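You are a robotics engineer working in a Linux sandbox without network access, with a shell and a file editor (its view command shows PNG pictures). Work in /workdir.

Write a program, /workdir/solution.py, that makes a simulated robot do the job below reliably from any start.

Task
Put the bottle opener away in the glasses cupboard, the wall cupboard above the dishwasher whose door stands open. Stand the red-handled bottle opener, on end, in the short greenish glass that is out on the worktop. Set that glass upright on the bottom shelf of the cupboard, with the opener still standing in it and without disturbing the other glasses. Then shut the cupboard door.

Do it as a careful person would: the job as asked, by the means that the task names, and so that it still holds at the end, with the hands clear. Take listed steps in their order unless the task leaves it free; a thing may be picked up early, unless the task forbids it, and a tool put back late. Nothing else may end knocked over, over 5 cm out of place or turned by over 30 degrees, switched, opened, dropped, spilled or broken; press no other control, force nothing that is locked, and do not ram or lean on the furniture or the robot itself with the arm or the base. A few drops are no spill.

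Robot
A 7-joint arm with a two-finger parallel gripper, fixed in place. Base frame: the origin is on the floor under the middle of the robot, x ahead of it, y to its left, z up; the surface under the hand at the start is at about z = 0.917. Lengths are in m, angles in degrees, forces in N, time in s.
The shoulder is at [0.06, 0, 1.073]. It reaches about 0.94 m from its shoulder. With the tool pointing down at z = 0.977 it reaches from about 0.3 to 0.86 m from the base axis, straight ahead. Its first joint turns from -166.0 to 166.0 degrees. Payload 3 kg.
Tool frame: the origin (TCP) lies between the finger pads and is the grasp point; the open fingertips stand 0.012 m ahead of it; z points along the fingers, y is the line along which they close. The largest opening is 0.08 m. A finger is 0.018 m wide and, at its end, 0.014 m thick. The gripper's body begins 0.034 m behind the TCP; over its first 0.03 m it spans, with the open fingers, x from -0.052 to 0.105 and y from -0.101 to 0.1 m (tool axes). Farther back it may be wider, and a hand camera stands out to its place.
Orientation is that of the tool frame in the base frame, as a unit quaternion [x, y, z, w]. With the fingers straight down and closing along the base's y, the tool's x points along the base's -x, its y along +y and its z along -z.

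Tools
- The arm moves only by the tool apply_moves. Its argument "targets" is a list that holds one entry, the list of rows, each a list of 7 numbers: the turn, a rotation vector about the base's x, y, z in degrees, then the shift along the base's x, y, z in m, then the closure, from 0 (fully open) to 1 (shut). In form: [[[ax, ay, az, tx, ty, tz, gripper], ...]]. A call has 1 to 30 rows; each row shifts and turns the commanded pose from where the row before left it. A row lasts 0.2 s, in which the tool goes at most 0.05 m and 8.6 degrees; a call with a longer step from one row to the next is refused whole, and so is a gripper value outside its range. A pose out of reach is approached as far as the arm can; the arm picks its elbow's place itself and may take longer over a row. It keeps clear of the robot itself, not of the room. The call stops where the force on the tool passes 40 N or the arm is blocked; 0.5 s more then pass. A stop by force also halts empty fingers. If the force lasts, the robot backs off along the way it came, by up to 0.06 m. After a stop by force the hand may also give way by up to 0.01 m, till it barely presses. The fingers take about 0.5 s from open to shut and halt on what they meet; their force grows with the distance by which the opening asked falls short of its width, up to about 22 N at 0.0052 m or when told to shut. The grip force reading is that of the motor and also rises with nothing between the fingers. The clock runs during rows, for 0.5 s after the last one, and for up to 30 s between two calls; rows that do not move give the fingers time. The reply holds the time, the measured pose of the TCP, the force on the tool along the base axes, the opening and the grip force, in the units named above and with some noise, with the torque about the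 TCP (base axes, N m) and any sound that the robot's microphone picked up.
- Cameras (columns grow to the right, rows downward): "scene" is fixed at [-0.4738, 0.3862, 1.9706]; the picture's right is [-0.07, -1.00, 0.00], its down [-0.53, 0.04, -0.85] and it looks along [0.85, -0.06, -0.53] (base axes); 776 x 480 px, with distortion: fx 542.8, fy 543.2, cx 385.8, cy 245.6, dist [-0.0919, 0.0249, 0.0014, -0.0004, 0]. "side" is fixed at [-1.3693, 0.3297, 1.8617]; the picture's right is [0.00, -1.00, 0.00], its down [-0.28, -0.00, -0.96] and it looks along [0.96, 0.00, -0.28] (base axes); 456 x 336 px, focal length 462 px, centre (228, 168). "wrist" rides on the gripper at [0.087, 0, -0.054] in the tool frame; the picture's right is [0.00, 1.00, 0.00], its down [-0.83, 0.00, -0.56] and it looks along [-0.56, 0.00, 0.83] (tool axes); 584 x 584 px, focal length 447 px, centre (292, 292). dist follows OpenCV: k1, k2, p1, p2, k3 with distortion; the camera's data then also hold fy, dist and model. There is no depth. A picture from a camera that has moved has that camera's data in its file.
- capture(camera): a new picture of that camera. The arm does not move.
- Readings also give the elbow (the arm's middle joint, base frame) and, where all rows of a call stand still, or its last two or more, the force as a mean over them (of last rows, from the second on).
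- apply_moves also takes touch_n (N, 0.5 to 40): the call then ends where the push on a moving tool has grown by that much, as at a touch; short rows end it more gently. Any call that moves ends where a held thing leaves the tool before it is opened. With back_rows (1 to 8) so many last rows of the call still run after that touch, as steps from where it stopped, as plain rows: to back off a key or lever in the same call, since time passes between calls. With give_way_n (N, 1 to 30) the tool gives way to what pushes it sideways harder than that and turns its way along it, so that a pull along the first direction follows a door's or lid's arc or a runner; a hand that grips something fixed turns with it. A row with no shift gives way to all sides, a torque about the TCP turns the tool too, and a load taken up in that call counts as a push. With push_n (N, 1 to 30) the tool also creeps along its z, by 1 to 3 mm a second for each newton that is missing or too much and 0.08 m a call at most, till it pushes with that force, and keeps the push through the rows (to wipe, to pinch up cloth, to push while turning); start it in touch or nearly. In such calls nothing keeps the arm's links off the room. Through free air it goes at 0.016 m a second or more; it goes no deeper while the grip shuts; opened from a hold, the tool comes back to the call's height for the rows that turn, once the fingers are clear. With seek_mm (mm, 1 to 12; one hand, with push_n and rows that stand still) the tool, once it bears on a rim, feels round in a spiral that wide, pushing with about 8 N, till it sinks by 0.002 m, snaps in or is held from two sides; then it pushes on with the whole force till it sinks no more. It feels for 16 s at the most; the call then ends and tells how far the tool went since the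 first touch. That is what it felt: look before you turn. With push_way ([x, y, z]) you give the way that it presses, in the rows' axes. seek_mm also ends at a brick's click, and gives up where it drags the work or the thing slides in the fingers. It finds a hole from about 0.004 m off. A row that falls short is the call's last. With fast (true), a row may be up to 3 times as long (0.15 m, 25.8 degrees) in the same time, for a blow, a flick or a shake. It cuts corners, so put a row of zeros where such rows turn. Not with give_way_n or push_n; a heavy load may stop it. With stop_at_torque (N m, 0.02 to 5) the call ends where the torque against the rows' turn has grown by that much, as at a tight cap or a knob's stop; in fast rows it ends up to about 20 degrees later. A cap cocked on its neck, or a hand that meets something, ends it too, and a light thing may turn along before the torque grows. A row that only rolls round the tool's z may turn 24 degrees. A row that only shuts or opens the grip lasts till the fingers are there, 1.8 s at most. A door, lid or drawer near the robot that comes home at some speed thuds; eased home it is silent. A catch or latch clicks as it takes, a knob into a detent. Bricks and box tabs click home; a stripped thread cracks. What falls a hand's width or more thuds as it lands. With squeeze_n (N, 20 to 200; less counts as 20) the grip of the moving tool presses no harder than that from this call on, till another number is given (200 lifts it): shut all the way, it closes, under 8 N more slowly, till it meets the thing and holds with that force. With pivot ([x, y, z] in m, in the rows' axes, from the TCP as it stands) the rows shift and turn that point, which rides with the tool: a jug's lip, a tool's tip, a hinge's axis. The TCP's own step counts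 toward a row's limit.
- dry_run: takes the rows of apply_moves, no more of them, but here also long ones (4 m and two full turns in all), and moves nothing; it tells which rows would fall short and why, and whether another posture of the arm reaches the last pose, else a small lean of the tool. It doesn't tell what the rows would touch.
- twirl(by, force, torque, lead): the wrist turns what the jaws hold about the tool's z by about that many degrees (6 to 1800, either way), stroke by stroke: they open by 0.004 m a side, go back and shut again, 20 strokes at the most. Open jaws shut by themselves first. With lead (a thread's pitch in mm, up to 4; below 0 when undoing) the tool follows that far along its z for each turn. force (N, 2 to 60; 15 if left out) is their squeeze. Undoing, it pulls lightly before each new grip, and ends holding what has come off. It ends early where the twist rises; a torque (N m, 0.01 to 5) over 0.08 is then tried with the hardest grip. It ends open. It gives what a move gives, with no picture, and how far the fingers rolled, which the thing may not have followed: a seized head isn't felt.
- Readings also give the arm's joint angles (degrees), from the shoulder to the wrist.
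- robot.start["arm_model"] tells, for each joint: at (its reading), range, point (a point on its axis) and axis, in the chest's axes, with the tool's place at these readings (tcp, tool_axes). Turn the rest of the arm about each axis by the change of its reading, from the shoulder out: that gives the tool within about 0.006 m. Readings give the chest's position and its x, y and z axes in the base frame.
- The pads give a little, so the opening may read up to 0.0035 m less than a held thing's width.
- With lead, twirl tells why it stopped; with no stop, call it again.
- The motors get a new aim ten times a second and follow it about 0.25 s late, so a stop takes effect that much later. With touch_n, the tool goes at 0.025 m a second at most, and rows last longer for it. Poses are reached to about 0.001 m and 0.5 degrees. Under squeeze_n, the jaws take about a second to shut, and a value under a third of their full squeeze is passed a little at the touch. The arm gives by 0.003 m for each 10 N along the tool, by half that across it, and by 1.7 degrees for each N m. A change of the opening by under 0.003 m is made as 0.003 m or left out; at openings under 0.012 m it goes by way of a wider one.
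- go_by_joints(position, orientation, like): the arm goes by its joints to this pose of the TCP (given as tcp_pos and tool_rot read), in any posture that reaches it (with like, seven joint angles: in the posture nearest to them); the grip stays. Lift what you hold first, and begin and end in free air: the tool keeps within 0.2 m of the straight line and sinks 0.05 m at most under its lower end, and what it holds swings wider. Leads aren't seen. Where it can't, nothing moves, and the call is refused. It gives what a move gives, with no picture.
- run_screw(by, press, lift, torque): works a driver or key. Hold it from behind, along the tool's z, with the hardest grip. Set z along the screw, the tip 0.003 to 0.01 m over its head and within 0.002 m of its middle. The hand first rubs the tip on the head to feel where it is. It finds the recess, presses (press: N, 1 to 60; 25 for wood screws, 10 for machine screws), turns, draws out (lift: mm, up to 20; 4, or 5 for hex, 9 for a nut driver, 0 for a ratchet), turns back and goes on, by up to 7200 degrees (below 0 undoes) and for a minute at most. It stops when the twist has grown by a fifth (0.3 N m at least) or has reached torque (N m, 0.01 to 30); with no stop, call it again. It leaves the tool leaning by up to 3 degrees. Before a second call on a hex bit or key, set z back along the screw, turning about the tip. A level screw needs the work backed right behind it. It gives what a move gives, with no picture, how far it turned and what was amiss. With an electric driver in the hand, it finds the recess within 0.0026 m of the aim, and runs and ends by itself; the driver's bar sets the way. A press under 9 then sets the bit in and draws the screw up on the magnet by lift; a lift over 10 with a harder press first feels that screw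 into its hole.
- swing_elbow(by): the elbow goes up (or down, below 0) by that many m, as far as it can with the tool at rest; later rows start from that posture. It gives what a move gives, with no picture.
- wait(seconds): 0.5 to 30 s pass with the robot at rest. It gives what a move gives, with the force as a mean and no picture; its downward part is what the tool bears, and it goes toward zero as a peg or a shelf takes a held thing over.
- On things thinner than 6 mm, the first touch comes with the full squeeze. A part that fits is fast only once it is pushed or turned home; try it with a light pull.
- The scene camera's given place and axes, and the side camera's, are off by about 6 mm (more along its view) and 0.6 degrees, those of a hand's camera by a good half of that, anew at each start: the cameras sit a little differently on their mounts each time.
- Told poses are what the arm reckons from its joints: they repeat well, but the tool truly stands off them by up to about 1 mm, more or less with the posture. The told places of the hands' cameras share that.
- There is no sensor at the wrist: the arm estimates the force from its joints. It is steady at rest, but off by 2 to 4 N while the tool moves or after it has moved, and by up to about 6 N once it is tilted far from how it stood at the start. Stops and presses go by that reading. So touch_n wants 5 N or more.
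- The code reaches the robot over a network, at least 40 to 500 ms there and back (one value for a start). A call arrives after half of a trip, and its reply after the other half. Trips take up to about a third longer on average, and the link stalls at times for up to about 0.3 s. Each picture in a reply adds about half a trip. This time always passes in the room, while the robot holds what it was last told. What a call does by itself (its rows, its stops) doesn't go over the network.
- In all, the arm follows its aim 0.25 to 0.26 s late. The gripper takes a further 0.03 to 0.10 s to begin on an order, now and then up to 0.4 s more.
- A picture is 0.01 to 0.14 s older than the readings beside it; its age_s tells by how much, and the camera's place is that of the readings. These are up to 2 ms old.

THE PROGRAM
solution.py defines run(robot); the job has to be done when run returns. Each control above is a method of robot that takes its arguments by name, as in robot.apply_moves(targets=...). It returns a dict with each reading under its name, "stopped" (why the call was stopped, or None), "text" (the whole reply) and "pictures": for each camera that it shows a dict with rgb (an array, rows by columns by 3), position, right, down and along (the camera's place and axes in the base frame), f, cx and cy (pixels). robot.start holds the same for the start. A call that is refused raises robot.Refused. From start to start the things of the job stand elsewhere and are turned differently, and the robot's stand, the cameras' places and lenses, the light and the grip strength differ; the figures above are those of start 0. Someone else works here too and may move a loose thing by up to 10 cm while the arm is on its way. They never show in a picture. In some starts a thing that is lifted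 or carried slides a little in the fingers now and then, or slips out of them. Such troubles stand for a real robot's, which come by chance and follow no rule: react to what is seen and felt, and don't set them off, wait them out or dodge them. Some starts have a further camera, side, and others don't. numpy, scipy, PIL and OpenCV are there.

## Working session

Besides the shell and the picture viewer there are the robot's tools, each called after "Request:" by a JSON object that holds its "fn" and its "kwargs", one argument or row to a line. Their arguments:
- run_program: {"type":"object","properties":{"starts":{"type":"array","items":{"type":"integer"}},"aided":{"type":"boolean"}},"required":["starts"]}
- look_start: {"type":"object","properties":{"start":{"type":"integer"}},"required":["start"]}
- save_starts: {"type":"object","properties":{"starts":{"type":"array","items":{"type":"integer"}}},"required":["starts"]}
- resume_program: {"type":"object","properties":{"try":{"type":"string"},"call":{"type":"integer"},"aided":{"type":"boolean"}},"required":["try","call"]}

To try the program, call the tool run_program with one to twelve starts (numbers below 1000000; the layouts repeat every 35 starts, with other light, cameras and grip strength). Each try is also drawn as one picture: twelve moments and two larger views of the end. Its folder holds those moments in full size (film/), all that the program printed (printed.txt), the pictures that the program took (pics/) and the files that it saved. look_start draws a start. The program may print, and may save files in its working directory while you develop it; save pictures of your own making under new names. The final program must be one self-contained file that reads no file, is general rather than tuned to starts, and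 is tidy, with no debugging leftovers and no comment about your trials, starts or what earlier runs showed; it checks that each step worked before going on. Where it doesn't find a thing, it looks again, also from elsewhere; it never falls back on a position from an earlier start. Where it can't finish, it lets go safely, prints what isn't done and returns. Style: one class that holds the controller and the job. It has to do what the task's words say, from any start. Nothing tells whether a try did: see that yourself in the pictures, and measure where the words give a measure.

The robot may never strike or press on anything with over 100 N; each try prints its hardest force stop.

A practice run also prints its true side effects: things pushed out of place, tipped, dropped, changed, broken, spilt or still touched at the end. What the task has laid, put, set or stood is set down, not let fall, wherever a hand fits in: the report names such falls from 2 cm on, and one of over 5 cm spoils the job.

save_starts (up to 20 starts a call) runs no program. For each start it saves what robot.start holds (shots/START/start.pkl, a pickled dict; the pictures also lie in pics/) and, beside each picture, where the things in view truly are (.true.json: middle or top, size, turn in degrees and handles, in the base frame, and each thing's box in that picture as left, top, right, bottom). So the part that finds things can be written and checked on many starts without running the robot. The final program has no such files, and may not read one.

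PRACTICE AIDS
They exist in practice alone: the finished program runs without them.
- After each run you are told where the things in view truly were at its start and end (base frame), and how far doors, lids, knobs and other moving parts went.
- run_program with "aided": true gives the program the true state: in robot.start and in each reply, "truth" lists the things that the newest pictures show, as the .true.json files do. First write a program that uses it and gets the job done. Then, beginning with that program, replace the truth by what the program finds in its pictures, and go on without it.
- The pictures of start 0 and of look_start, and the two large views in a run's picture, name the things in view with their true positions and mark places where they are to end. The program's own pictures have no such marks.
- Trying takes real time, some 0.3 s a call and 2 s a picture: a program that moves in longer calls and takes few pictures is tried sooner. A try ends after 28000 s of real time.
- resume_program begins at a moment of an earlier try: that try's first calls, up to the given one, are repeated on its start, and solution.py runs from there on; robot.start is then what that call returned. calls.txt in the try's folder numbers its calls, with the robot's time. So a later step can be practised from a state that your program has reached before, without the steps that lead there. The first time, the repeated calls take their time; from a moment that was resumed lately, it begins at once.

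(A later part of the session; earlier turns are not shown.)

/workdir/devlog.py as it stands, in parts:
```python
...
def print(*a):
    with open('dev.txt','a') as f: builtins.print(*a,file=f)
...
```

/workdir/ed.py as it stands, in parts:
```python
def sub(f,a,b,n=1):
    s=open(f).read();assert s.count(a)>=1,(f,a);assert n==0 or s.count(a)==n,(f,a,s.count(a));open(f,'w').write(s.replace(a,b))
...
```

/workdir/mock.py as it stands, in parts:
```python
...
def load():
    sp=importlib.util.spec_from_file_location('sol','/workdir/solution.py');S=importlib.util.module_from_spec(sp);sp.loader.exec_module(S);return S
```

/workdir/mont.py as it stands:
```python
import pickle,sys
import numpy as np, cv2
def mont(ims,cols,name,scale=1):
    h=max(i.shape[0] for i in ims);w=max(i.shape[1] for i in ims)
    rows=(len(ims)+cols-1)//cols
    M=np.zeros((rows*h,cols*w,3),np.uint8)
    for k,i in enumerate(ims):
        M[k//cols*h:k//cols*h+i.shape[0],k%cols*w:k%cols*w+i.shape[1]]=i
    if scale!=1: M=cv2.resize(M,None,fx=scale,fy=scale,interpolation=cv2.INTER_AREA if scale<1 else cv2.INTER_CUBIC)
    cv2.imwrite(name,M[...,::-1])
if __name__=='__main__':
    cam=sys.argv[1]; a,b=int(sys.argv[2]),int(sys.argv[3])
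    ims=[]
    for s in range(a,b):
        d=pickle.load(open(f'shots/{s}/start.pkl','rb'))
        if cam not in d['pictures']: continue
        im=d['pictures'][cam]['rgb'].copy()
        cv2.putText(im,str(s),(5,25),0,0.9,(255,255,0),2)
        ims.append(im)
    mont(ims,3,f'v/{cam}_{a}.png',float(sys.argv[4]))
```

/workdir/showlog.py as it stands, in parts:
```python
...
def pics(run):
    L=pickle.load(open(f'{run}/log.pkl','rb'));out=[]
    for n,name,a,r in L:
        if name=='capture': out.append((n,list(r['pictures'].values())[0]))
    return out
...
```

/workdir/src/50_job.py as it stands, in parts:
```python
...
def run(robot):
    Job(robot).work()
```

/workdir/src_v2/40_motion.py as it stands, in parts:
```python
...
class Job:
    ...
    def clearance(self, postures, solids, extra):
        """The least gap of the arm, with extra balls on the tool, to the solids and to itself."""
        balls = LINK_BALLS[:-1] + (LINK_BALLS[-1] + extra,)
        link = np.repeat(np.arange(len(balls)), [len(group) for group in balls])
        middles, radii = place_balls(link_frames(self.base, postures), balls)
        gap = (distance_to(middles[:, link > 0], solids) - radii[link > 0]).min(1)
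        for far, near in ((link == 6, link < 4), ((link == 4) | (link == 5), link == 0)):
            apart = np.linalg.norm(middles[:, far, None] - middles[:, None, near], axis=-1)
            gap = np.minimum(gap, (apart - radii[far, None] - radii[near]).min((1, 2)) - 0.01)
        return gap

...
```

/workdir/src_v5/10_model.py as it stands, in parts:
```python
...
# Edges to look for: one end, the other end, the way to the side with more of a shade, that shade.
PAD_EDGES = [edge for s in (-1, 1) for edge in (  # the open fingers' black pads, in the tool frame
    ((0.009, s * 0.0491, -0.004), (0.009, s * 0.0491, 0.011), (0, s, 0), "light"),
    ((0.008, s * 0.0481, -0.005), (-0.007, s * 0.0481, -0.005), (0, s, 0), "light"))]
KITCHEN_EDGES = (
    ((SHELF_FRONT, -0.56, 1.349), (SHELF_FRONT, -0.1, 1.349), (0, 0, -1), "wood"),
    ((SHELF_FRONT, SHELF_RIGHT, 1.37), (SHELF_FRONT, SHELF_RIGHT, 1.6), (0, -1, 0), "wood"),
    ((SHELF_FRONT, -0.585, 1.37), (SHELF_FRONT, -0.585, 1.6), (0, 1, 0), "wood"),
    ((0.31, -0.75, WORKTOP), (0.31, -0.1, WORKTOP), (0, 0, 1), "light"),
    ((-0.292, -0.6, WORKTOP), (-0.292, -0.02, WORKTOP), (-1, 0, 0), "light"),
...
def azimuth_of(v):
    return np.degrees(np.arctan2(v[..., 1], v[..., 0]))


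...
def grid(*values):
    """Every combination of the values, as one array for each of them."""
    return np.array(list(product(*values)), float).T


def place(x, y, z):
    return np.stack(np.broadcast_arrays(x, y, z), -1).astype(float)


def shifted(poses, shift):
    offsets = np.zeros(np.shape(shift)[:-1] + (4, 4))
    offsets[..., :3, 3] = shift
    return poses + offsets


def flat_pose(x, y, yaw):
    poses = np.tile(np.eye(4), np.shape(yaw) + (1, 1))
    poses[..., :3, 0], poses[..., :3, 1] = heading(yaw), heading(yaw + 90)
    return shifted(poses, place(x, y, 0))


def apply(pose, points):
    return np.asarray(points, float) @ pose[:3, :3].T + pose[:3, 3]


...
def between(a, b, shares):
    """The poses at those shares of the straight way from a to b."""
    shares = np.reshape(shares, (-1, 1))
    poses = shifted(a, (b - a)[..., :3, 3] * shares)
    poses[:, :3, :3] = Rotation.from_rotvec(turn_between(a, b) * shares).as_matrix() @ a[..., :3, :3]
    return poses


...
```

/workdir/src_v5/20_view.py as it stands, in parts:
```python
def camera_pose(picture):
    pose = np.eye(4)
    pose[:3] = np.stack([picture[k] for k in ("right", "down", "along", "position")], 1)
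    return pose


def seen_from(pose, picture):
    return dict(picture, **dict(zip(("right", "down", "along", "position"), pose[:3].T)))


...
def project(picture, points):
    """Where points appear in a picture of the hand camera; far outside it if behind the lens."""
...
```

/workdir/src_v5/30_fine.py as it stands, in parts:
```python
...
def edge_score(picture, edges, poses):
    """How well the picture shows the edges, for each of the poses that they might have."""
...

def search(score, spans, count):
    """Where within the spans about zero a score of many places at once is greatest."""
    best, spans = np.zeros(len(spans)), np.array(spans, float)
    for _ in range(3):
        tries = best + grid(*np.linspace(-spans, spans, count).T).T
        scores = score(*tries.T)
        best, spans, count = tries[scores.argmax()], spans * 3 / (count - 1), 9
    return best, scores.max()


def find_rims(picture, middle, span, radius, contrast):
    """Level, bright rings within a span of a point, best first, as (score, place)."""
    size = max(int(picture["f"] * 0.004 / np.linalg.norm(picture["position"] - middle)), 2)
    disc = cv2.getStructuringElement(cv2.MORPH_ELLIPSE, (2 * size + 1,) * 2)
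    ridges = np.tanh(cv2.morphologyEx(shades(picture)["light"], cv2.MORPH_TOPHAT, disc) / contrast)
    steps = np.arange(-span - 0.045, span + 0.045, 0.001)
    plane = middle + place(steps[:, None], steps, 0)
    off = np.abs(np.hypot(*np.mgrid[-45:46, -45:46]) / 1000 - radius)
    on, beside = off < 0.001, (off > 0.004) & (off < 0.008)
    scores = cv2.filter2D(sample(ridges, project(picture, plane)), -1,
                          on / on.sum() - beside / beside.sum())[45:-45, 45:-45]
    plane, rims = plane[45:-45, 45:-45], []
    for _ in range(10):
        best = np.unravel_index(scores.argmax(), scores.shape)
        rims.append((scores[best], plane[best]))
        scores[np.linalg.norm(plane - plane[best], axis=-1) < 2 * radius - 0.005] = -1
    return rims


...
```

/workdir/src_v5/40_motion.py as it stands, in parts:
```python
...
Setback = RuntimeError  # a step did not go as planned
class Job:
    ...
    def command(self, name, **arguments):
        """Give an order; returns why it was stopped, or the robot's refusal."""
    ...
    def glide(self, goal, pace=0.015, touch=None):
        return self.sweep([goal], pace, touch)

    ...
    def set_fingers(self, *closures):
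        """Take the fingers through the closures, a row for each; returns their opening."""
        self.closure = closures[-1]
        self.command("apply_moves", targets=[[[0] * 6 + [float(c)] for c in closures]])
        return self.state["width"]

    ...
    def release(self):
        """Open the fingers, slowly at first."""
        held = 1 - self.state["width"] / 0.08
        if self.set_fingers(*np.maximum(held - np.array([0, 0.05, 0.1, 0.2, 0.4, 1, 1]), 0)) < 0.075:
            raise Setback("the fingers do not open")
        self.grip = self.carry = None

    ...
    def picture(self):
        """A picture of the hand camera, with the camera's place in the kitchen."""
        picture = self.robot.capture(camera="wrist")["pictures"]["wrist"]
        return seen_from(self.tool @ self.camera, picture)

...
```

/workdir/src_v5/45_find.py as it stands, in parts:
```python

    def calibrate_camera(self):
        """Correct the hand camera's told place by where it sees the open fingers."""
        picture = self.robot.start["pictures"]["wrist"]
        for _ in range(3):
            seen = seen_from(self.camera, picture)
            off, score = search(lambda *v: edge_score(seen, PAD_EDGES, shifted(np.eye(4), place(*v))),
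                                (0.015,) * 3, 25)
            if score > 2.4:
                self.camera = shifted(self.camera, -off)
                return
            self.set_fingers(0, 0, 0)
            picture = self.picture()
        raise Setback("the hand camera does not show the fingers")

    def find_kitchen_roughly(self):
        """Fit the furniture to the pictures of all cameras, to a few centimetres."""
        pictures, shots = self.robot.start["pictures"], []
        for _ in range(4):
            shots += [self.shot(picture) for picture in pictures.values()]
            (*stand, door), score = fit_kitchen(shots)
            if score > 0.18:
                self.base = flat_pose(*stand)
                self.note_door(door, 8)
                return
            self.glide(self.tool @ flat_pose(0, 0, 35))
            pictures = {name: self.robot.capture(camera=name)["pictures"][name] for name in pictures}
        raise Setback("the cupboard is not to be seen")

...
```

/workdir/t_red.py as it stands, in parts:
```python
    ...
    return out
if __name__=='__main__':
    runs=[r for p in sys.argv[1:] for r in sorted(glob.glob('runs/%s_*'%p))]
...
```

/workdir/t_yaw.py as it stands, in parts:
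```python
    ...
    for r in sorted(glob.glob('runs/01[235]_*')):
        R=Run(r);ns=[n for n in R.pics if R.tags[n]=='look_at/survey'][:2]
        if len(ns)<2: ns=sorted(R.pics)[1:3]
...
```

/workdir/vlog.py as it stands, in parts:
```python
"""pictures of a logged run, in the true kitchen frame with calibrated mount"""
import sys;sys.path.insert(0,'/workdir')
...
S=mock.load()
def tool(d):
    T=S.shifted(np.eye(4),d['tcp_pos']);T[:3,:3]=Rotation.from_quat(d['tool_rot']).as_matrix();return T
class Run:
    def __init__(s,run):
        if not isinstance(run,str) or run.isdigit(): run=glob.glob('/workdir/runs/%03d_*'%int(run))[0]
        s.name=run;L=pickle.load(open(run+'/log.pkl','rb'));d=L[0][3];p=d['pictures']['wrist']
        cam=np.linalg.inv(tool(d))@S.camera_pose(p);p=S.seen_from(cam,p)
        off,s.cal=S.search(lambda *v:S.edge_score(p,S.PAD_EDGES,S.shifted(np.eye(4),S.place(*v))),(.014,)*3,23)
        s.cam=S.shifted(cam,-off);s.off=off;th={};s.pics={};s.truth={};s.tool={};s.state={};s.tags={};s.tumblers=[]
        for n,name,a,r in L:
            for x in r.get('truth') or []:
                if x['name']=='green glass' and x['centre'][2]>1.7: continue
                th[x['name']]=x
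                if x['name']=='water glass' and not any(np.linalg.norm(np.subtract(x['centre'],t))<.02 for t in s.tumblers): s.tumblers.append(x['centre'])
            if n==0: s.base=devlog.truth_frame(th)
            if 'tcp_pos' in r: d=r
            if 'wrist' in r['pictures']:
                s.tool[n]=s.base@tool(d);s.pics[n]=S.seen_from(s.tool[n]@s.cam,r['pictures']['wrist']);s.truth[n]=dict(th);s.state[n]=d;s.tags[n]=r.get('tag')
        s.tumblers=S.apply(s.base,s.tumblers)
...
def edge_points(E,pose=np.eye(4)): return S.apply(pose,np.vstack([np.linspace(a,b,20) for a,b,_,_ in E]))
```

View /workdir/v/cal54.png

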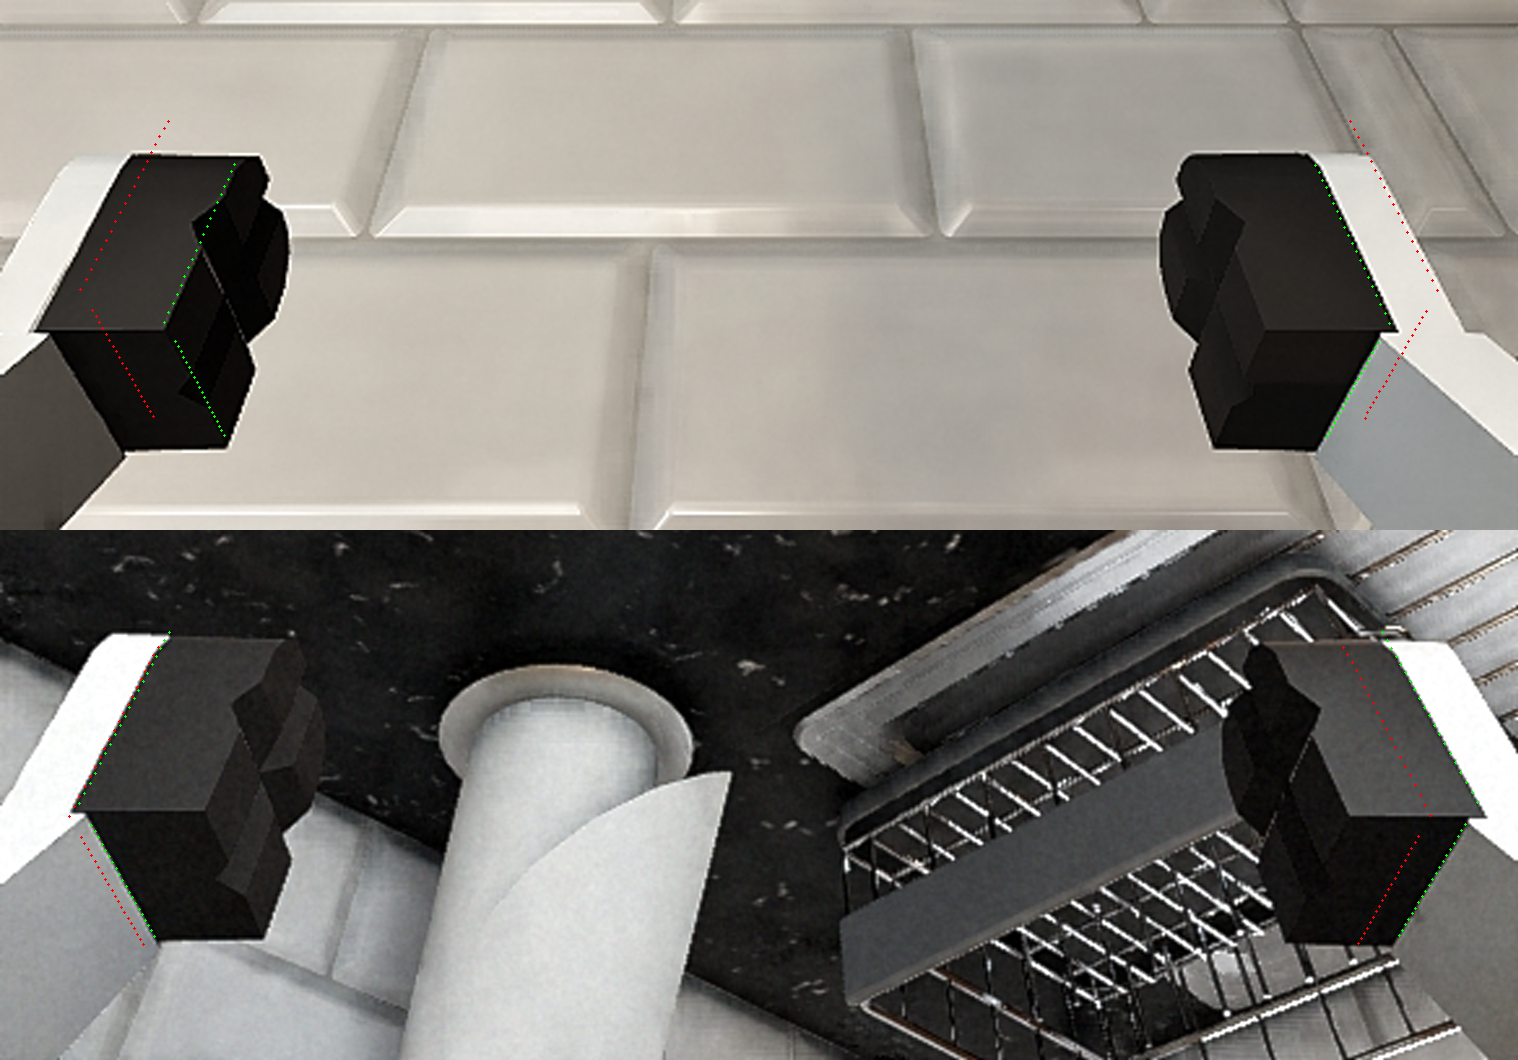

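```bash
cd /workdir && export OMP_NUM_THREADS=1 OPENBLAS_NUM_THREADS=1 && cat > t_cal.py <<'E'
from vlog import *
import glob,time
from multiprocessing import Pool
def old(score, spans, count):
    best, spans = np.zeros(len(spans)), np.array(spans, float)
    for _ in range(3):
        tries = best + S.grid(*np.linspace(-spans, spans, count).T).T
        scores = score(*tries.T)
        best, spans, count = tries[scores.argmax()], spans * 3 / (count - 1), 9
    return best, scores.max()
def beam(score, spans, count):
    steps=np.array(spans)/(count//2)
    nodes=S.grid(*[np.arange(count)-count//2]*len(spans)).T
    for _ in range(4):
        best=nodes[np.argsort(score(*(nodes*steps).T))[-200:]]
        nodes,steps=np.unique(np.vstack([2*best+m for m in S.grid(*[(-1,0,1)]*len(spans)).T]),axis=0),steps/2
    scores=score(*(nodes*steps).T)
    return nodes[scores.argmax()]*steps,scores.max()
def one(f):
    d=pickle.load(open(f,'rb'));d=d[0][3] if isinstance(d,list) else d
    p=d['pictures']['wrist'];cam=np.linalg.inv(tool(d))@S.camera_pose(p);p=S.seen_from(cam,p)
    f_=lambda *v:S.edge_score(p,S.PAD_EDGES,S.shifted(np.eye(4),S.place(*v)))
    a=old(f_,(.015,)*3,25);t=time.time();b=beam(f_,(.015,)*3,25);t=time.time()-t
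    # best rival at least 3 mm away
    g=lambda *v:f_(*v)-9*(np.linalg.norm(S.place(*v)-b[0],axis=1)<.003)
    return f,a,b,beam(g,(.015,)*3,25),t
if __name__=='__main__':
    fs=sorted(glob.glob('shots/*/start.pkl'))+sorted(glob.glob('runs/01[89]_*/log.pkl'))
    with Pool(2) as P: A=P.map(one,fs)
    print(len(A),'time',np.mean([a[4] for a in A]))
    print('scores',np.sort([a[2][1] for a in A])[:12].round(2));print('rivals',np.sort([a[3][1] for a in A])[-12:].round(2))
    print('least gap',np.sort([a[2][1]-a[3][1] for a in A])[:8].round(2))
    O=np.array([a[2][0] for a in A]);print('mean',O.mean(0),'sd',O.std(0),'max',np.abs(O).max(0))
    for f,a,b,c,t in A:
        if np.abs(a[0]-b[0]).max()>.0006 or b[1]<3.5 or b[1]-c[1]<.5: print(f,a,b,c)
E
python3 t_cal.py
```

```text
64 time 0.3896070048213005
scores [3.11 3.55 3.57 3.61 3.65 3.69 3.7  3.71 3.72 3.73 3.73 3.73]
rivals [2.76 2.78 2.78 2.8  2.81 2.82 2.82 2.83 2.84 2.91 3.03 3.07]
least gap [0.48 0.85 0.85 0.88 0.9  0.91 0.91 0.94]
mean [0.     0.0006 0.0003] sd [0.003  0.0019 0.0036] max [0.007  0.0047 0.0091]
shots/27/start.pkl (array([ 0.0027,  0.    , -0.006 ]), np.float32(3.5084784)) (array([ 0.0026, -0.0001, -0.0059]), np.float32(3.5474057)) (array([-0.0052,  0.0048, -0.002 ]), np.float64(3.0654149055480957))
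shots/7/start.pkl (array([ 0.0044,  0.0014, -0.0086]), np.float32(3.0891724)) (array([ 0.0043,  0.0014, -0.0085]), np.float32(3.1072974)) (array([-0.0032,  0.0065, -0.0045]), np.float64(2.1338796615600586))
runs/019_start54/log.pkl (array([-0.0106,  0.0014,  0.0037]), np.float32(3.0258255)) (array([-0.0024, -0.0032, -0.0009]), np.float32(3.9059572)) (array([-0.0106,  0.0014,  0.0037]), np.float64(3.0266008377075195))
```

Request:
{"fn": "save_starts", "kwargs": {
  "starts": [100,101,102,103,104,105,106,107,108,109,110,111,112,113,114,115,116,117,118,119]
}}

```text
shots/100: start.pkl, pics/000_scene.true.json, pics/000_wrist.true.json, pics/000_side.true.json
shots/101: start.pkl, pics/000_scene.true.json, pics/000_wrist.true.json, pics/000_side.true.json
shots/102: start.pkl, pics/000_scene.true.json, pics/000_wrist.true.json, pics/000_side.true.json
shots/103: start.pkl, pics/000_scene.true.json, pics/000_wrist.true.json, pics/000_side.true.json
shots/104: start.pkl, pics/000_scene.true.json, pics/000_wrist.true.json, pics/000_side.true.json
shots/105: start.pkl, pics/000_scene.true.json, pics/000_wrist.true.json, pics/000_side.true.json
shots/106: start.pkl, pics/000_scene.true.json, pics/000_wrist.true.json, pics/000_side.true.json
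shots/107: start.pkl, pics/000_scene.true.json, pics/000_wrist.true.json, pics/000_side.true.json
shots/108: start.pkl, pics/000_scene.true.json, pics/000_wrist.true.json, pics/000_side.true.json
shots/109: start.pkl, pics/000_scene.true.json, pics/000_wrist.true.json, pics/000_side.true.json
shots/110: start.pkl, pics/000_scene.true.json, pics/000_wrist.true.json, pics/000_side.true.json
shots/111: start.pkl, pics/000_scene.true.json, pics/000_wrist.true.json, pics/000_side.true.json
shots/112: start.pkl, pics/000_scene.true.json, pics/000_wrist.true.json, pics/000_side.true.json
shots/113: start.pkl, pics/000_scene.true.json, pics/000_wrist.true.json, pics/000_side.true.json
shots/114: start.pkl, pics/000_scene.true.json, pics/000_wrist.true.json, pics/000_side.true.json
shots/115: start.pkl, pics/000_scene.true.json, pics/000_wrist.true.json, pics/000_side.true.json
shots/116: start.pkl, pics/000_scene.true.json, pics/000_wrist.true.json, pics/000_side.true.json
shots/117: start.pkl, pics/000_scene.true.json, pics/000_wrist.true.json, pics/000_side.true.json
shots/118: start.pkl, pics/000_scene.true.json, pics/000_wrist.true.json, pics/000_side.true.json
shots/119: start.pkl, pics/000_scene.true.json, pics/000_wrist.true.json, pics/000_side.true.json
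```

Request:
{"fn": "save_starts", "kwargs": {
  "starts": [120,121,122,123,124,125,126,127,128,129,130,131,132,133,134,135,136,137,138,139]
}}

```text
shots/120: start.pkl, pics/000_scene.true.json, pics/000_wrist.true.json, pics/000_side.true.json
shots/121: start.pkl, pics/000_scene.true.json, pics/000_wrist.true.json, pics/000_side.true.json
shots/122: start.pkl, pics/000_scene.true.json, pics/000_wrist.true.json, pics/000_side.true.json
shots/123: start.pkl, pics/000_scene.true.json, pics/000_wrist.true.json, pics/000_side.true.json
shots/124: start.pkl, pics/000_scene.true.json, pics/000_wrist.true.json, pics/000_side.true.json
shots/125: start.pkl, pics/000_scene.true.json, pics/000_wrist.true.json, pics/000_side.true.json
shots/126: start.pkl, pics/000_scene.true.json, pics/000_wrist.true.json, pics/000_side.true.json
shots/127: start.pkl, pics/000_scene.true.json, pics/000_wrist.true.json, pics/000_side.true.json
shots/128: start.pkl, pics/000_scene.true.json, pics/000_wrist.true.json, pics/000_side.true.json
shots/129: start.pkl, pics/000_scene.true.json, pics/000_wrist.true.json
shots/130: start.pkl, pics/000_scene.true.json, pics/000_wrist.true.json, pics/000_side.true.json
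shots/131: start.pkl, pics/000_scene.true.json, pics/000_wrist.true.json, pics/000_side.true.json
shots/132: start.pkl, pics/000_scene.true.json, pics/000_wrist.true.json, pics/000_side.true.json
shots/133: start.pkl, pics/000_scene.true.json, pics/000_wrist.true.json, pics/000_side.true.json
shots/134: start.pkl, pics/000_scene.true.json, pics/000_wrist.true.json, pics/000_side.true.json
shots/135: start.pkl, pics/000_scene.true.json, pics/000_wrist.true.json, pics/000_side.true.json
shots/136: start.pkl, pics/000_scene.true.json, pics/000_wrist.true.json, pics/000_side.true.json
shots/137: start.pkl, pics/000_scene.true.json, pics/000_wrist.true.json, pics/000_side.true.json
shots/138: start.pkl, pics/000_scene.true.json, pics/000_wrist.true.json, pics/000_side.true.json
shots/139: start.pkl, pics/000_scene.true.json, pics/000_wrist.true.json, pics/000_side.true.json
```

Request:
{"fn": "save_starts", "kwargs": {
  "starts": [140,141,142,143,144,145,146,147,148,149,150,151,152,153,154,155,156,157,158,159]
}}

```text
shots/140: start.pkl, pics/000_scene.true.json, pics/000_wrist.true.json, pics/000_side.true.json
shots/141: start.pkl, pics/000_scene.true.json, pics/000_wrist.true.json, pics/000_side.true.json
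shots/142: start.pkl, pics/000_scene.true.json, pics/000_wrist.true.json, pics/000_side.true.json
shots/143: start.pkl, pics/000_scene.true.json, pics/000_wrist.true.json, pics/000_side.true.json
shots/144: start.pkl, pics/000_scene.true.json, pics/000_wrist.true.json, pics/000_side.true.json
shots/145: start.pkl, pics/000_scene.true.json, pics/000_wrist.true.json, pics/000_side.true.json
shots/146: start.pkl, pics/000_scene.true.json, pics/000_wrist.true.json, pics/000_side.true.json
shots/147: start.pkl, pics/000_scene.true.json, pics/000_wrist.true.json, pics/000_side.true.json
shots/148: start.pkl, pics/000_scene.true.json, pics/000_wrist.true.json, pics/000_side.true.json
shots/149: start.pkl, pics/000_scene.true.json, pics/000_wrist.true.json, pics/000_side.true.json
shots/150: start.pkl, pics/000_scene.true.json, pics/000_wrist.true.json, pics/000_side.true.json
shots/151: start.pkl, pics/000_scene.true.json, pics/000_wrist.true.json, pics/000_side.true.json
shots/152: start.pkl, pics/000_scene.true.json, pics/000_wrist.true.json, pics/000_side.true.json
shots/153: start.pkl, pics/000_scene.true.json, pics/000_wrist.true.json, pics/000_side.true.json
shots/154: start.pkl, pics/000_scene.true.json, pics/000_wrist.true.json
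shots/155: start.pkl, pics/000_scene.true.json, pics/000_wrist.true.json, pics/000_side.true.json
shots/156: start.pkl, pics/000_scene.true.json, pics/000_wrist.true.json, pics/000_side.true.json
shots/157: start.pkl, pics/000_scene.true.json, pics/000_wrist.true.json, pics/000_side.true.json
shots/158: start.pkl, pics/000_scene.true.json, pics/000_wrist.true.json, pics/000_side.true.json
shots/159: start.pkl, pics/000_scene.true.json, pics/000_wrist.true.json, pics/000_side.true.json
```

Request:
{"fn": "save_starts", "kwargs": {
  "starts": [160,161,162,163,164,165,166,167,168,169,170,171,172,173,174,175,176,177,178,179]
}}

```text
shots/160: start.pkl, pics/000_scene.true.json, pics/000_wrist.true.json, pics/000_side.true.json
shots/161: start.pkl, pics/000_scene.true.json, pics/000_wrist.true.json, pics/000_side.true.json
shots/162: start.pkl, pics/000_scene.true.json, pics/000_wrist.true.json, pics/000_side.true.json
shots/163: start.pkl, pics/000_scene.true.json, pics/000_wrist.true.json, pics/000_side.true.json
shots/164: start.pkl, pics/000_scene.true.json, pics/000_wrist.true.json, pics/000_side.true.json
shots/165: start.pkl, pics/000_scene.true.json, pics/000_wrist.true.json, pics/000_side.true.json
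shots/166: start.pkl, pics/000_scene.true.json, pics/000_wrist.true.json, pics/000_side.true.json
shots/167: start.pkl, pics/000_scene.true.json, pics/000_wrist.true.json, pics/000_side.true.json
shots/168: start.pkl, pics/000_scene.true.json, pics/000_wrist.true.json, pics/000_side.true.json
shots/169: start.pkl, pics/000_scene.true.json, pics/000_wrist.true.json, pics/000_side.true.json
shots/170: start.pkl, pics/000_scene.true.json, pics/000_wrist.true.json, pics/000_side.true.json
shots/171: start.pkl, pics/000_scene.true.json, pics/000_wrist.true.json, pics/000_side.true.json
shots/172: start.pkl, pics/000_scene.true.json, pics/000_wrist.true.json, pics/000_side.true.json
shots/173: start.pkl, pics/000_scene.true.json, pics/000_wrist.true.json, pics/000_side.true.json
shots/174: start.pkl, pics/000_scene.true.json, pics/000_wrist.true.json, pics/000_side.true.json
shots/175: start.pkl, pics/000_scene.true.json, pics/000_wrist.true.json, pics/000_side.true.json
shots/176: start.pkl, pics/000_scene.true.json, pics/000_wrist.true.json
shots/177: start.pkl, pics/000_scene.true.json, pics/000_wrist.true.json, pics/000_side.true.json
shots/178: start.pkl, pics/000_scene.true.json, pics/000_wrist.true.json, pics/000_side.true.json
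shots/179: start.pkl, pics/000_scene.true.json, pics/000_wrist.true.json, pics/000_side.true.json
```

Request:
{"fn": "save_starts", "kwargs": {
  "starts": [180,181,182,183,184,185,186,187,188,189,190,191,192,193,194,195,196,197,198,199]
}}

```text
shots/180: start.pkl, pics/000_scene.true.json, pics/000_wrist.true.json, pics/000_side.true.json
shots/181: start.pkl, pics/000_scene.true.json, pics/000_wrist.true.json, pics/000_side.true.json
shots/182: start.pkl, pics/000_scene.true.json, pics/000_wrist.true.json, pics/000_side.true.json
shots/183: start.pkl, pics/000_scene.true.json, pics/000_wrist.true.json, pics/000_side.true.json
shots/184: start.pkl, pics/000_scene.true.json, pics/000_wrist.true.json, pics/000_side.true.json
shots/185: start.pkl, pics/000_scene.true.json, pics/000_wrist.true.json, pics/000_side.true.json
shots/186: start.pkl, pics/000_scene.true.json, pics/000_wrist.true.json, pics/000_side.true.json
shots/187: start.pkl, pics/000_scene.true.json, pics/000_wrist.true.json, pics/000_side.true.json
shots/188: start.pkl, pics/000_scene.true.json, pics/000_wrist.true.json, pics/000_side.true.json
shots/189: start.pkl, pics/000_scene.true.json, pics/000_wrist.true.json, pics/000_side.true.json
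shots/190: start.pkl, pics/000_scene.true.json, pics/000_wrist.true.json
shots/191: start.pkl, pics/000_scene.true.json, pics/000_wrist.true.json, pics/000_side.true.json
shots/192: start.pkl, pics/000_scene.true.json, pics/000_wrist.true.json, pics/000_side.true.json
shots/193: start.pkl, pics/000_scene.true.json, pics/000_wrist.true.json, pics/000_side.true.json
shots/194: start.pkl, pics/000_scene.true.json, pics/000_wrist.true.json, pics/000_side.true.json
shots/195: start.pkl, pics/000_scene.true.json, pics/000_wrist.true.json, pics/000_side.true.json
shots/196: start.pkl, pics/000_scene.true.json, pics/000_wrist.true.json, pics/000_side.true.json
shots/197: start.pkl, pics/000_scene.true.json, pics/000_wrist.true.json, pics/000_side.true.json
shots/198: start.pkl, pics/000_scene.true.json, pics/000_wrist.true.json, pics/000_side.true.json
shots/199: start.pkl, pics/000_scene.true.json, pics/000_wrist.true.json
```

```bash
cd /workdir; export OMP_NUM_THREADS=1 OPENBLAS_NUM_THREADS=1 && python3 t_cal.py; cat t_loc.py; cat mock.py
```

```text
164 time 0.39358310147029596
scores [2.22 2.92 3.11 3.38 3.43 3.55 3.56 3.57 3.61 3.63 3.65 3.67]
rivals [2.9  2.91 2.91 2.97 3.03 3.04 3.04 3.07 3.11 3.16 3.16 3.45]
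least gap [0.15 0.41 0.45 0.48 0.59 0.6  0.63 0.67]
mean [-0.0001  0.0004  0.0004] sd [0.003  0.0021 0.0036] max [0.007  0.0069 0.0107]
shots/105/start.pkl (array([-0.0098,  0.004 ,  0.004 ]), np.float32(2.8404331)) (array([-0.0021, -0.0006, -0.0005]), np.float32(3.8394182)) (array([-0.0098,  0.0041,  0.0041]), np.float64(2.8452529907226562))
shots/106/start.pkl (array([ 0.0014,  0.002 , -0.0072]), np.float32(3.4104047)) (array([ 0.0013,  0.002 , -0.0072]), np.float32(3.4273953)) (array([-0.0062, -0.0029, -0.0025]), np.float64(2.601747512817383))
shots/147/start.pkl (array([-0.0081,  0.    ,  0.0002]), np.float32(3.0762572)) (array([-0.0004, -0.0044, -0.004 ]), np.float32(3.705322)) (array([-0.0083,  0.0001,  0.0002]), np.float64(3.1090810298919678))
shots/165/start.pkl (array([-0.0121,  0.0092, -0.0005]), np.float32(2.0411127)) (array([ 0.0067, -0.0032, -0.0107]), np.float32(2.2205627)) (array([-0.0122,  0.0093, -0.0004]), np.float64(2.0704290866851807))
shots/195/start.pkl (array([-0.0011,  0.0008, -0.0036]), np.float32(3.8480768)) (array([-0.001 ,  0.0007, -0.0036]), np.float32(3.8632357)) (array([-0.0091, -0.0042,  0.0007]), np.float64(3.4509201049804688))
shots/198/start.pkl (array([ 0.0064, -0.003 , -0.0067]), np.float32(2.8775554)) (array([ 0.0064, -0.0029, -0.0067]), np.float32(2.9153879)) (array([-0.0006,  0.002 , -0.0021]), np.float64(2.4619221687316895))
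shots/199/start.pkl (array([ 0.0045, -0.0012, -0.0083]), np.float32(3.3243418)) (array([ 0.0045, -0.0013, -0.0083]), np.float32(3.3799372)) (array([-0.0023,  0.0032, -0.0044]), np.float64(2.669006109237671))
shots/27/start.pkl (array([ 0.0027,  0.    , -0.006 ]), np.float32(3.5084784)) (array([ 0.0026, -0.0001, -0.0059]), np.float32(3.5474057)) (array([-0.0052,  0.0048, -0.002 ]), np.float64(3.0654149055480957))
shots/7/start.pkl (array([ 0.0044,  0.0014, -0.0086]), np.float32(3.0891724)) (array([ 0.0043,  0.0014, -0.0085]), np.float32(3.1072974)) (array([-0.0032,  0.0065, -0.0045]), np.float64(2.1338796615600586))
runs/019_start54/log.pkl (array([-0.0106,  0.0014,  0.0037]), np.float32(3.0258255)) (array([-0.0024, -0.0032, -0.0009]), np.float32(3.9059572)) (array([-0.0106,  0.0014,  0.0037]), np.float64(3.0266008377075195))
from wire import *
import time
for f in ['10_model','20_view']: exec(open(f'src/{f}.py').read())
np.set_printoptions(precision=3,suppress=True,floatmode='fixed',sign=' ')
noside='noside' in sys.argv
for s in range(int(sys.argv[1]),int(sys.argv[2])):
    d=pickle.load(open(f'shots/{s}/start.pkl','rb'))
    fing=[(0,y*(0.04+dy),z,r) for y in(-1,1) for dy,z,r in((.008,.003,.012),(.014,-.02,.015))]
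    C,R=place_balls(link_frames(np.eye(4),d['joint angles']),LINK_BALLS[:6]+(LINK_BALLS[6]+fing,))
    t=time.time()
    v,sc=fit_kitchen([(p,(C[0],R)) for c,p in d['pictures'].items() if not(noside and c=='side')])
    B=np.linalg.inv(KT(s));E=flat_pose(*v[:3])@KT(s)
    print(s,'err at shelf',(apply(E,[0,-.45,0])-[0,-.45,0])[:2],'yaw %.1f door %.1f score %.2f t %.1f'%(azimuth_of(E[:3,0]),v[3],sc,time.time()-t),flush=True)
"""kinematic stand-in for planning tests"""
import pickle,numpy as np,importlib.util,sys
from scipy.spatial.transform import Rotation
import truth
class Mock:
    class Refused(Exception): pass
    def __init__(s,S,start):
        s.S=S;s.start=pickle.load(open(f'/workdir/shots/{start}/start.pkl','rb'))
        t=truth.things(start);s.things=t;s.start['truth']=list(t.values())
        s.q=np.array(s.start['joint angles'],float);s.w=0.08;s.hist=[];s.calls=0
        s.k=S.Job(s);s.k.limits=np.array(s.start['arm_model']['range'],float);s.floor=0
    def reply(s,stopped=None):
        T=s.S.link_frames(np.eye(4),s.q)[0,-1];s.calls+=1
        return {'stopped':stopped,'text':'','time':0,'tcp_pos':T[:3,3].tolist(),'tool_rot':Rotation.from_matrix(T[:3,:3]).as_quat().tolist(),'force':[0,0,0],'width':s.w,'joint angles':s.q.tolist(),'finger_force':0}
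    def go_by_joints(s,position,orientation,like):
        for q in np.linspace(s.q,like,6)[1:]: s.hist.append(q)
        s.q=np.array(like);return s.reply()
    def apply_moves(s,targets,touch_n=None,**k):
        T=s.S.link_frames(np.eye(4),s.q)[0,-1];rows=targets[0]
        if touch_n and touch_n>0:
            step=np.linalg.norm(rows[0][3:6]);rows=rows[:max(1,len(rows)-int(0.010/step))] if len(rows)*step>0.025 else rows
        for r in rows:
            T=T.copy();T[:3,:3]=Rotation.from_rotvec(np.radians(r[:3])).as_matrix()@T[:3,:3];T[:3,3]+=r[3:6]
            q,ok=s.k.solve(s.q[None],T[None]);s.q=q[0];s.hist.append(s.q);s.w=max(0.08*(1-r[6]),s.floor)
            if not ok[0]: print('   MOCK row falls short',s.q.round(),[f.function for f in __import__('inspect').stack()[2:7]]);break
        return s.reply('touch' if touch_n and len(rows)<len(targets[0]) else None)
    def capture(s,camera): return {'pictures':{camera:s.start['pictures'][camera]}}
def load():
    sp=importlib.util.spec_from_file_location('sol','/workdir/solution.py');S=importlib.util.module_from_spec(sp);sp.loader.exec_module(S);return S
```

```bash
cd /workdir && export OMP_NUM_THREADS=1 OPENBLAS_NUM_THREADS=1 && python3 - <<'E'
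from t_cal import *
ims=[]
for s in (165,198,7,195):
    f,a,b,c,t=one(f'shots/{s}/start.pkl')
    d=pickle.load(open(f,'rb'));p=d['pictures']['wrist']
    cam=np.linalg.inv(tool(d))@S.camera_pose(p);p=S.seen_from(cam,p)
    k=1.6;im=cv2.resize(p['rgb'][370:584],None,fx=k,fy=k,interpolation=cv2.INTER_CUBIC)
    for o,col in ((b[0],(0,255,0)),(c[0],(255,0,0))):
        for u in S.project(p,edge_points(S.PAD_EDGES)+o): cv2.circle(im,tuple(int(v) for v in np.round(((u-(0,370))+.5)*k-.5)),1,col,-1)
    cv2.putText(im,str(s),(400,25),0,0.9,(255,255,0),2)
    ims.append(im)
mont(ims,2,'v/cal165.png')
E
```

```text
(no output)
```

View /workdir/v/cal165.png

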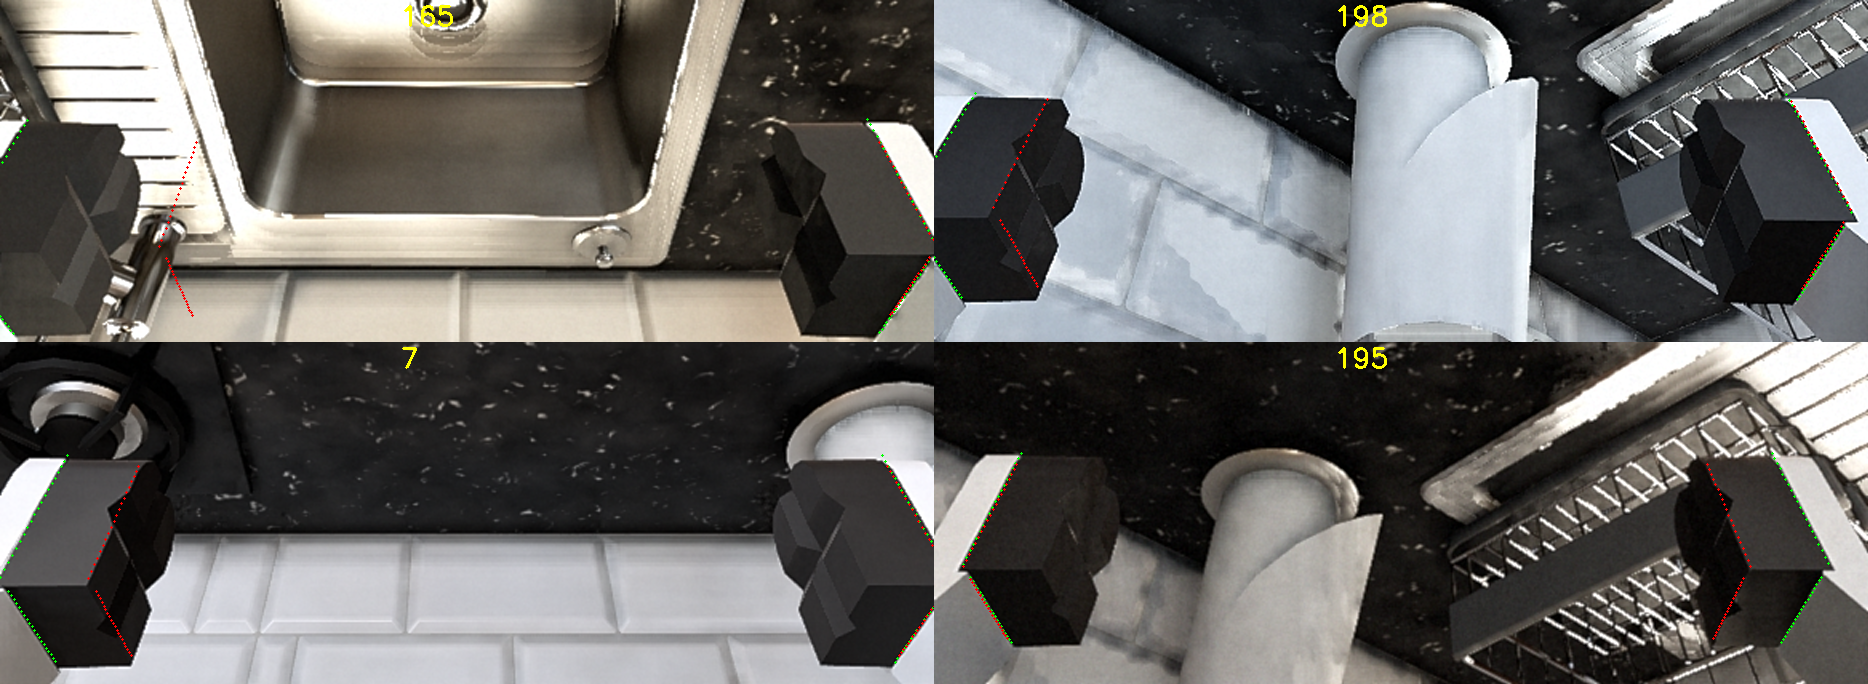

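```bash
cd /workdir && export OMP_NUM_THREADS=1 OPENBLAS_NUM_THREADS=1 && python3 - <<'E'
from ed import *
f='src/10_model.py'
between(f,'PAD_EDGES = [','KITCHEN_EDGES = (','''PAD_EDGES = (  # of a shut finger's black pad, in the tool frame
    ((0.009, 0.0091, -0.004), (0.009, 0.0091, 0.011), (0, 1, 0), "light"),
    ((0.008, 0.0081, -0.005), (-0.007, 0.0081, -0.005), (0, 1, 0), "light"),
)
''')
f='src/30_fine.py'
between(f,'def search(','def find_rims','''def search(score, spans, count):
    """Where within three spans about zero a score of many places at once is greatest.

    The best nodes of a grid are followed into ever finer grids, as the peak may be narrow.
    """
    steps, around = np.array(spans) / (count // 2), grid(*[(-1, 0, 1)] * 3).T
    nodes = grid(*[np.arange(count) - count // 2] * 3).T
    for _ in range(4):
        best = nodes[np.argsort(score(*(nodes * steps).T))[-200:]]
        nodes, steps = np.unique(np.vstack(2 * best[:, None] + around), axis=0), steps / 2
    scores = score(*(nodes * steps).T)
    return nodes[scores.argmax()] * steps, scores.max()


def finger_score(picture, opening, shifts):
    """How well a picture in the tool frame shows both fingers, if they are shifted so."""
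    return sum(edge_score(picture, PAD_EDGES, shifted(np.diag([1.0, side, 1, 1]),
                                                      shifts + (0, side * opening / 2, 0)))
               for side in (-1, 1))


''')
f='src/45_find.py'
between(f,'    def calibrate_camera','    def find_kitchen_roughly','''    def turn_hand(self):
        """Turn the hand a little where it is, for another view while the room is unknown."""
        self.command("apply_moves", targets=[[[0, 0, 5, 0, 0, 0, self.closure]] * 4], touch_n=8)

    def calibrate_camera(self):
        """Correct the hand camera's told place by where it sees the fingers at two openings."""
        for _ in range(3):
            views = []
            for closure in (0.7, 0.25):
                opening = self.set_fingers(closure, closure)
                views.append((seen_from(self.camera, self.picture()), opening))
            self.release()
            off, score = search(lambda *v: sum(finger_score(*view, place(*v)) for view in views),
                                (0.018,) * 3, 29)
            if score > 6:
                self.camera = shifted(self.camera, -off)
                return
            self.turn_hand()
        raise Setback("the hand camera does not show the fingers")

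''')
sub(f,'''            self.glide(self.tool @ flat_pose(0, 0, 35))
''','''            self.turn_hand()
''')
sub('vlog.py',"off,s.cal=S.search(lambda *v:S.edge_score(p,S.PAD_EDGES,S.shifted(np.eye(4),S.place(*v))),(.014,)*3,23)","off,s.cal=S.search(lambda *v:S.finger_score(p,.08,S.place(*v)),(.014,)*3,23)")
E
./build.sh; cat > t_cal2.py <<'E'
from vlog import *
import glob
from multiprocessing import Pool
def one(run):
    R=Run(run);out=[]
    for n,p in R.pics.items():
        w=R.state[n]['width']
        if w<.075:
            q=S.seen_from(R.cam,p)
            off,sc=S.search(lambda *v:S.finger_score(q,w,S.place(*v)),(.004,)*3,9)
            out.append((w,*off*1000,sc))
    return out
if __name__=='__main__':
    with Pool(2) as P: A=np.array([x for r in P.map(one,sorted(glob.glob('runs/01[89]_*'))) for x in r])
    for lo,hi in((-1,.005),(.015,.03),(.06,.075)):
        B=A[(A[:,0]>lo)&(A[:,0]<hi)];print(lo,len(B),'median',np.median(B,0),'sd',B.std(0),'low scores',np.sort(B[:,-1])[:5])
E
python3 t_cal2.py
```

```text
-1 24 median [ 0.     -4.9375  0.0625  4.9375  2.9269] sd [0.     0.     0.1905 0.2472 0.1173] low scores [2.6844 2.691  2.771  2.7893 2.8216]
0.015 56 median [0.0219 0.125  0.     0.     3.7923] sd [0.0004 0.2488 0.0965 0.1611 0.0656] low scores [3.5648 3.5649 3.6214 3.6426 3.6897]
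0.06 72 median [ 0.0688 -0.0625  0.     -0.0312  3.7575] sd [0.0007 0.4675 0.0653 0.274  0.2179] low scores [2.4852 2.9349 2.9959 3.2713 3.2768]
```

```bash
cd /workdir && export OMP_NUM_THREADS=1 OPENBLAS_NUM_THREADS=1 && cat > t_survey.py <<'E'
from vlog import *
import glob
from multiprocessing import Pool
from t_cal import old
def one(run):
    R=Run(run);P=[R.pics[n] for n in R.pics if R.tags[n]=='look_at/survey'][:2];out=[];rng=np.random.default_rng(abs(hash(run))%999)
    errors=lambda x,y,yaw:S.flat_pose(x,y-.45,yaw)@S.flat_pose(0,.45,0)
    for k in range(3):
        E=errors(*rng.uniform(-1,1,3)*(.025,.025,2.5));Q=[S.seen_from(E@S.camera_pose(p),p) for p in P];row=[]
        for f in (old,S.search):
            e,sc=f(lambda *v:sum(S.edge_score(p,S.KITCHEN_EDGES,errors(*v)) for p in Q),(.06,.06,6),27)
            D=np.linalg.inv(errors(*e))@E
            sides=sum(S.edge_score(p,S.KITCHEN_EDGES[1:3],errors(*e)[None])[0] for p in Q)
            row+=[*(S.apply(D,(.05,-.45,0))-(.05,-.45,0))[:2]*1000,S.azimuth_of(D[:3,0]),sc,sides]
        out.append((run[5:],row))
    return out
if __name__=='__main__':
    with Pool(2) as P: A=[x for r in P.map(one,sorted(glob.glob('runs/01[5-9]_*'))) for x in r]
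    M=np.array([a[1] for a in A]);np.set_printoptions(precision=2)
    print(len(M),'rms',np.sqrt((M**2).mean(0)),'\nmax',np.abs(M).max(0),'\nmin',M.min(0))
    for n,r in A:
        if max(np.abs(r)[[0,1,5,6]])>7 or r[8]<2.3 or r[9]<.6: print(n,np.array(r))
E
python3 t_survey.py
```

```text
153 rms [2.57 2.26 0.57 3.4  0.97 2.58 2.27 0.58 3.41 0.97] 
max [6.44 5.24 1.51 4.08 1.33 6.6  5.18 1.54 4.09 1.34] 
min [-6.44 -3.61 -1.51  2.57  0.69 -6.6  -3.78 -1.54  2.59  0.7 ]
```

```bash
cd /workdir && export OMP_NUM_THREADS=1 OPENBLAS_NUM_THREADS=1 && (timeout 560 python3 t_loc.py 100 150 > m0.txt 2>&1 & timeout 560 python3 t_loc.py 150 200 > m1.txt 2>&1; wait); cat m0.txt m1.txt | python3 -c "
import sys,re,numpy as np
A=[]
for l in sys.stdin:
    v=re.findall(r'-?\d+\.?\d*',l)
    if len(v)==7: A.append([float(x) for x in v])
    else: print(l[:150])
A=np.array(A);np.set_printoptions(precision=3,suppress=True)
print(len(A),'\nmin',A.min(0),'\nmax',A.max(0),'\nsd',A.std(0))
for a in A:
    if abs(a[1])>.03 or abs(a[2])>.03 or abs(a[3])>3 or abs(a[4]-62)>6 or a[5]<.27: print(a)
"
```

```text
100 
min [100.     -0.038  -0.048 -14.     56.2     0.3     2.7  ] 
max [199.      0.007   0.039   1.5   114.8     0.48    4.4  ] 
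sd [28.866  0.007  0.011  1.608  5.821  0.036  0.337]
[103.     -0.007   0.015  -0.2    76.5     0.44    4.3  ]
[131.     -0.017  -0.031  -0.4    64.2     0.44    3.5  ]
[155.     -0.007   0.008   0.     71.5     0.42    3.7  ]
[157.     -0.008  -0.048  -1.6    69.2     0.34    3.7  ]
[183.     -0.038   0.039 -14.    114.8     0.38    4.4  ]
[190.     -0.011  -0.03   -2.8    70.2     0.34    2.7  ]
```

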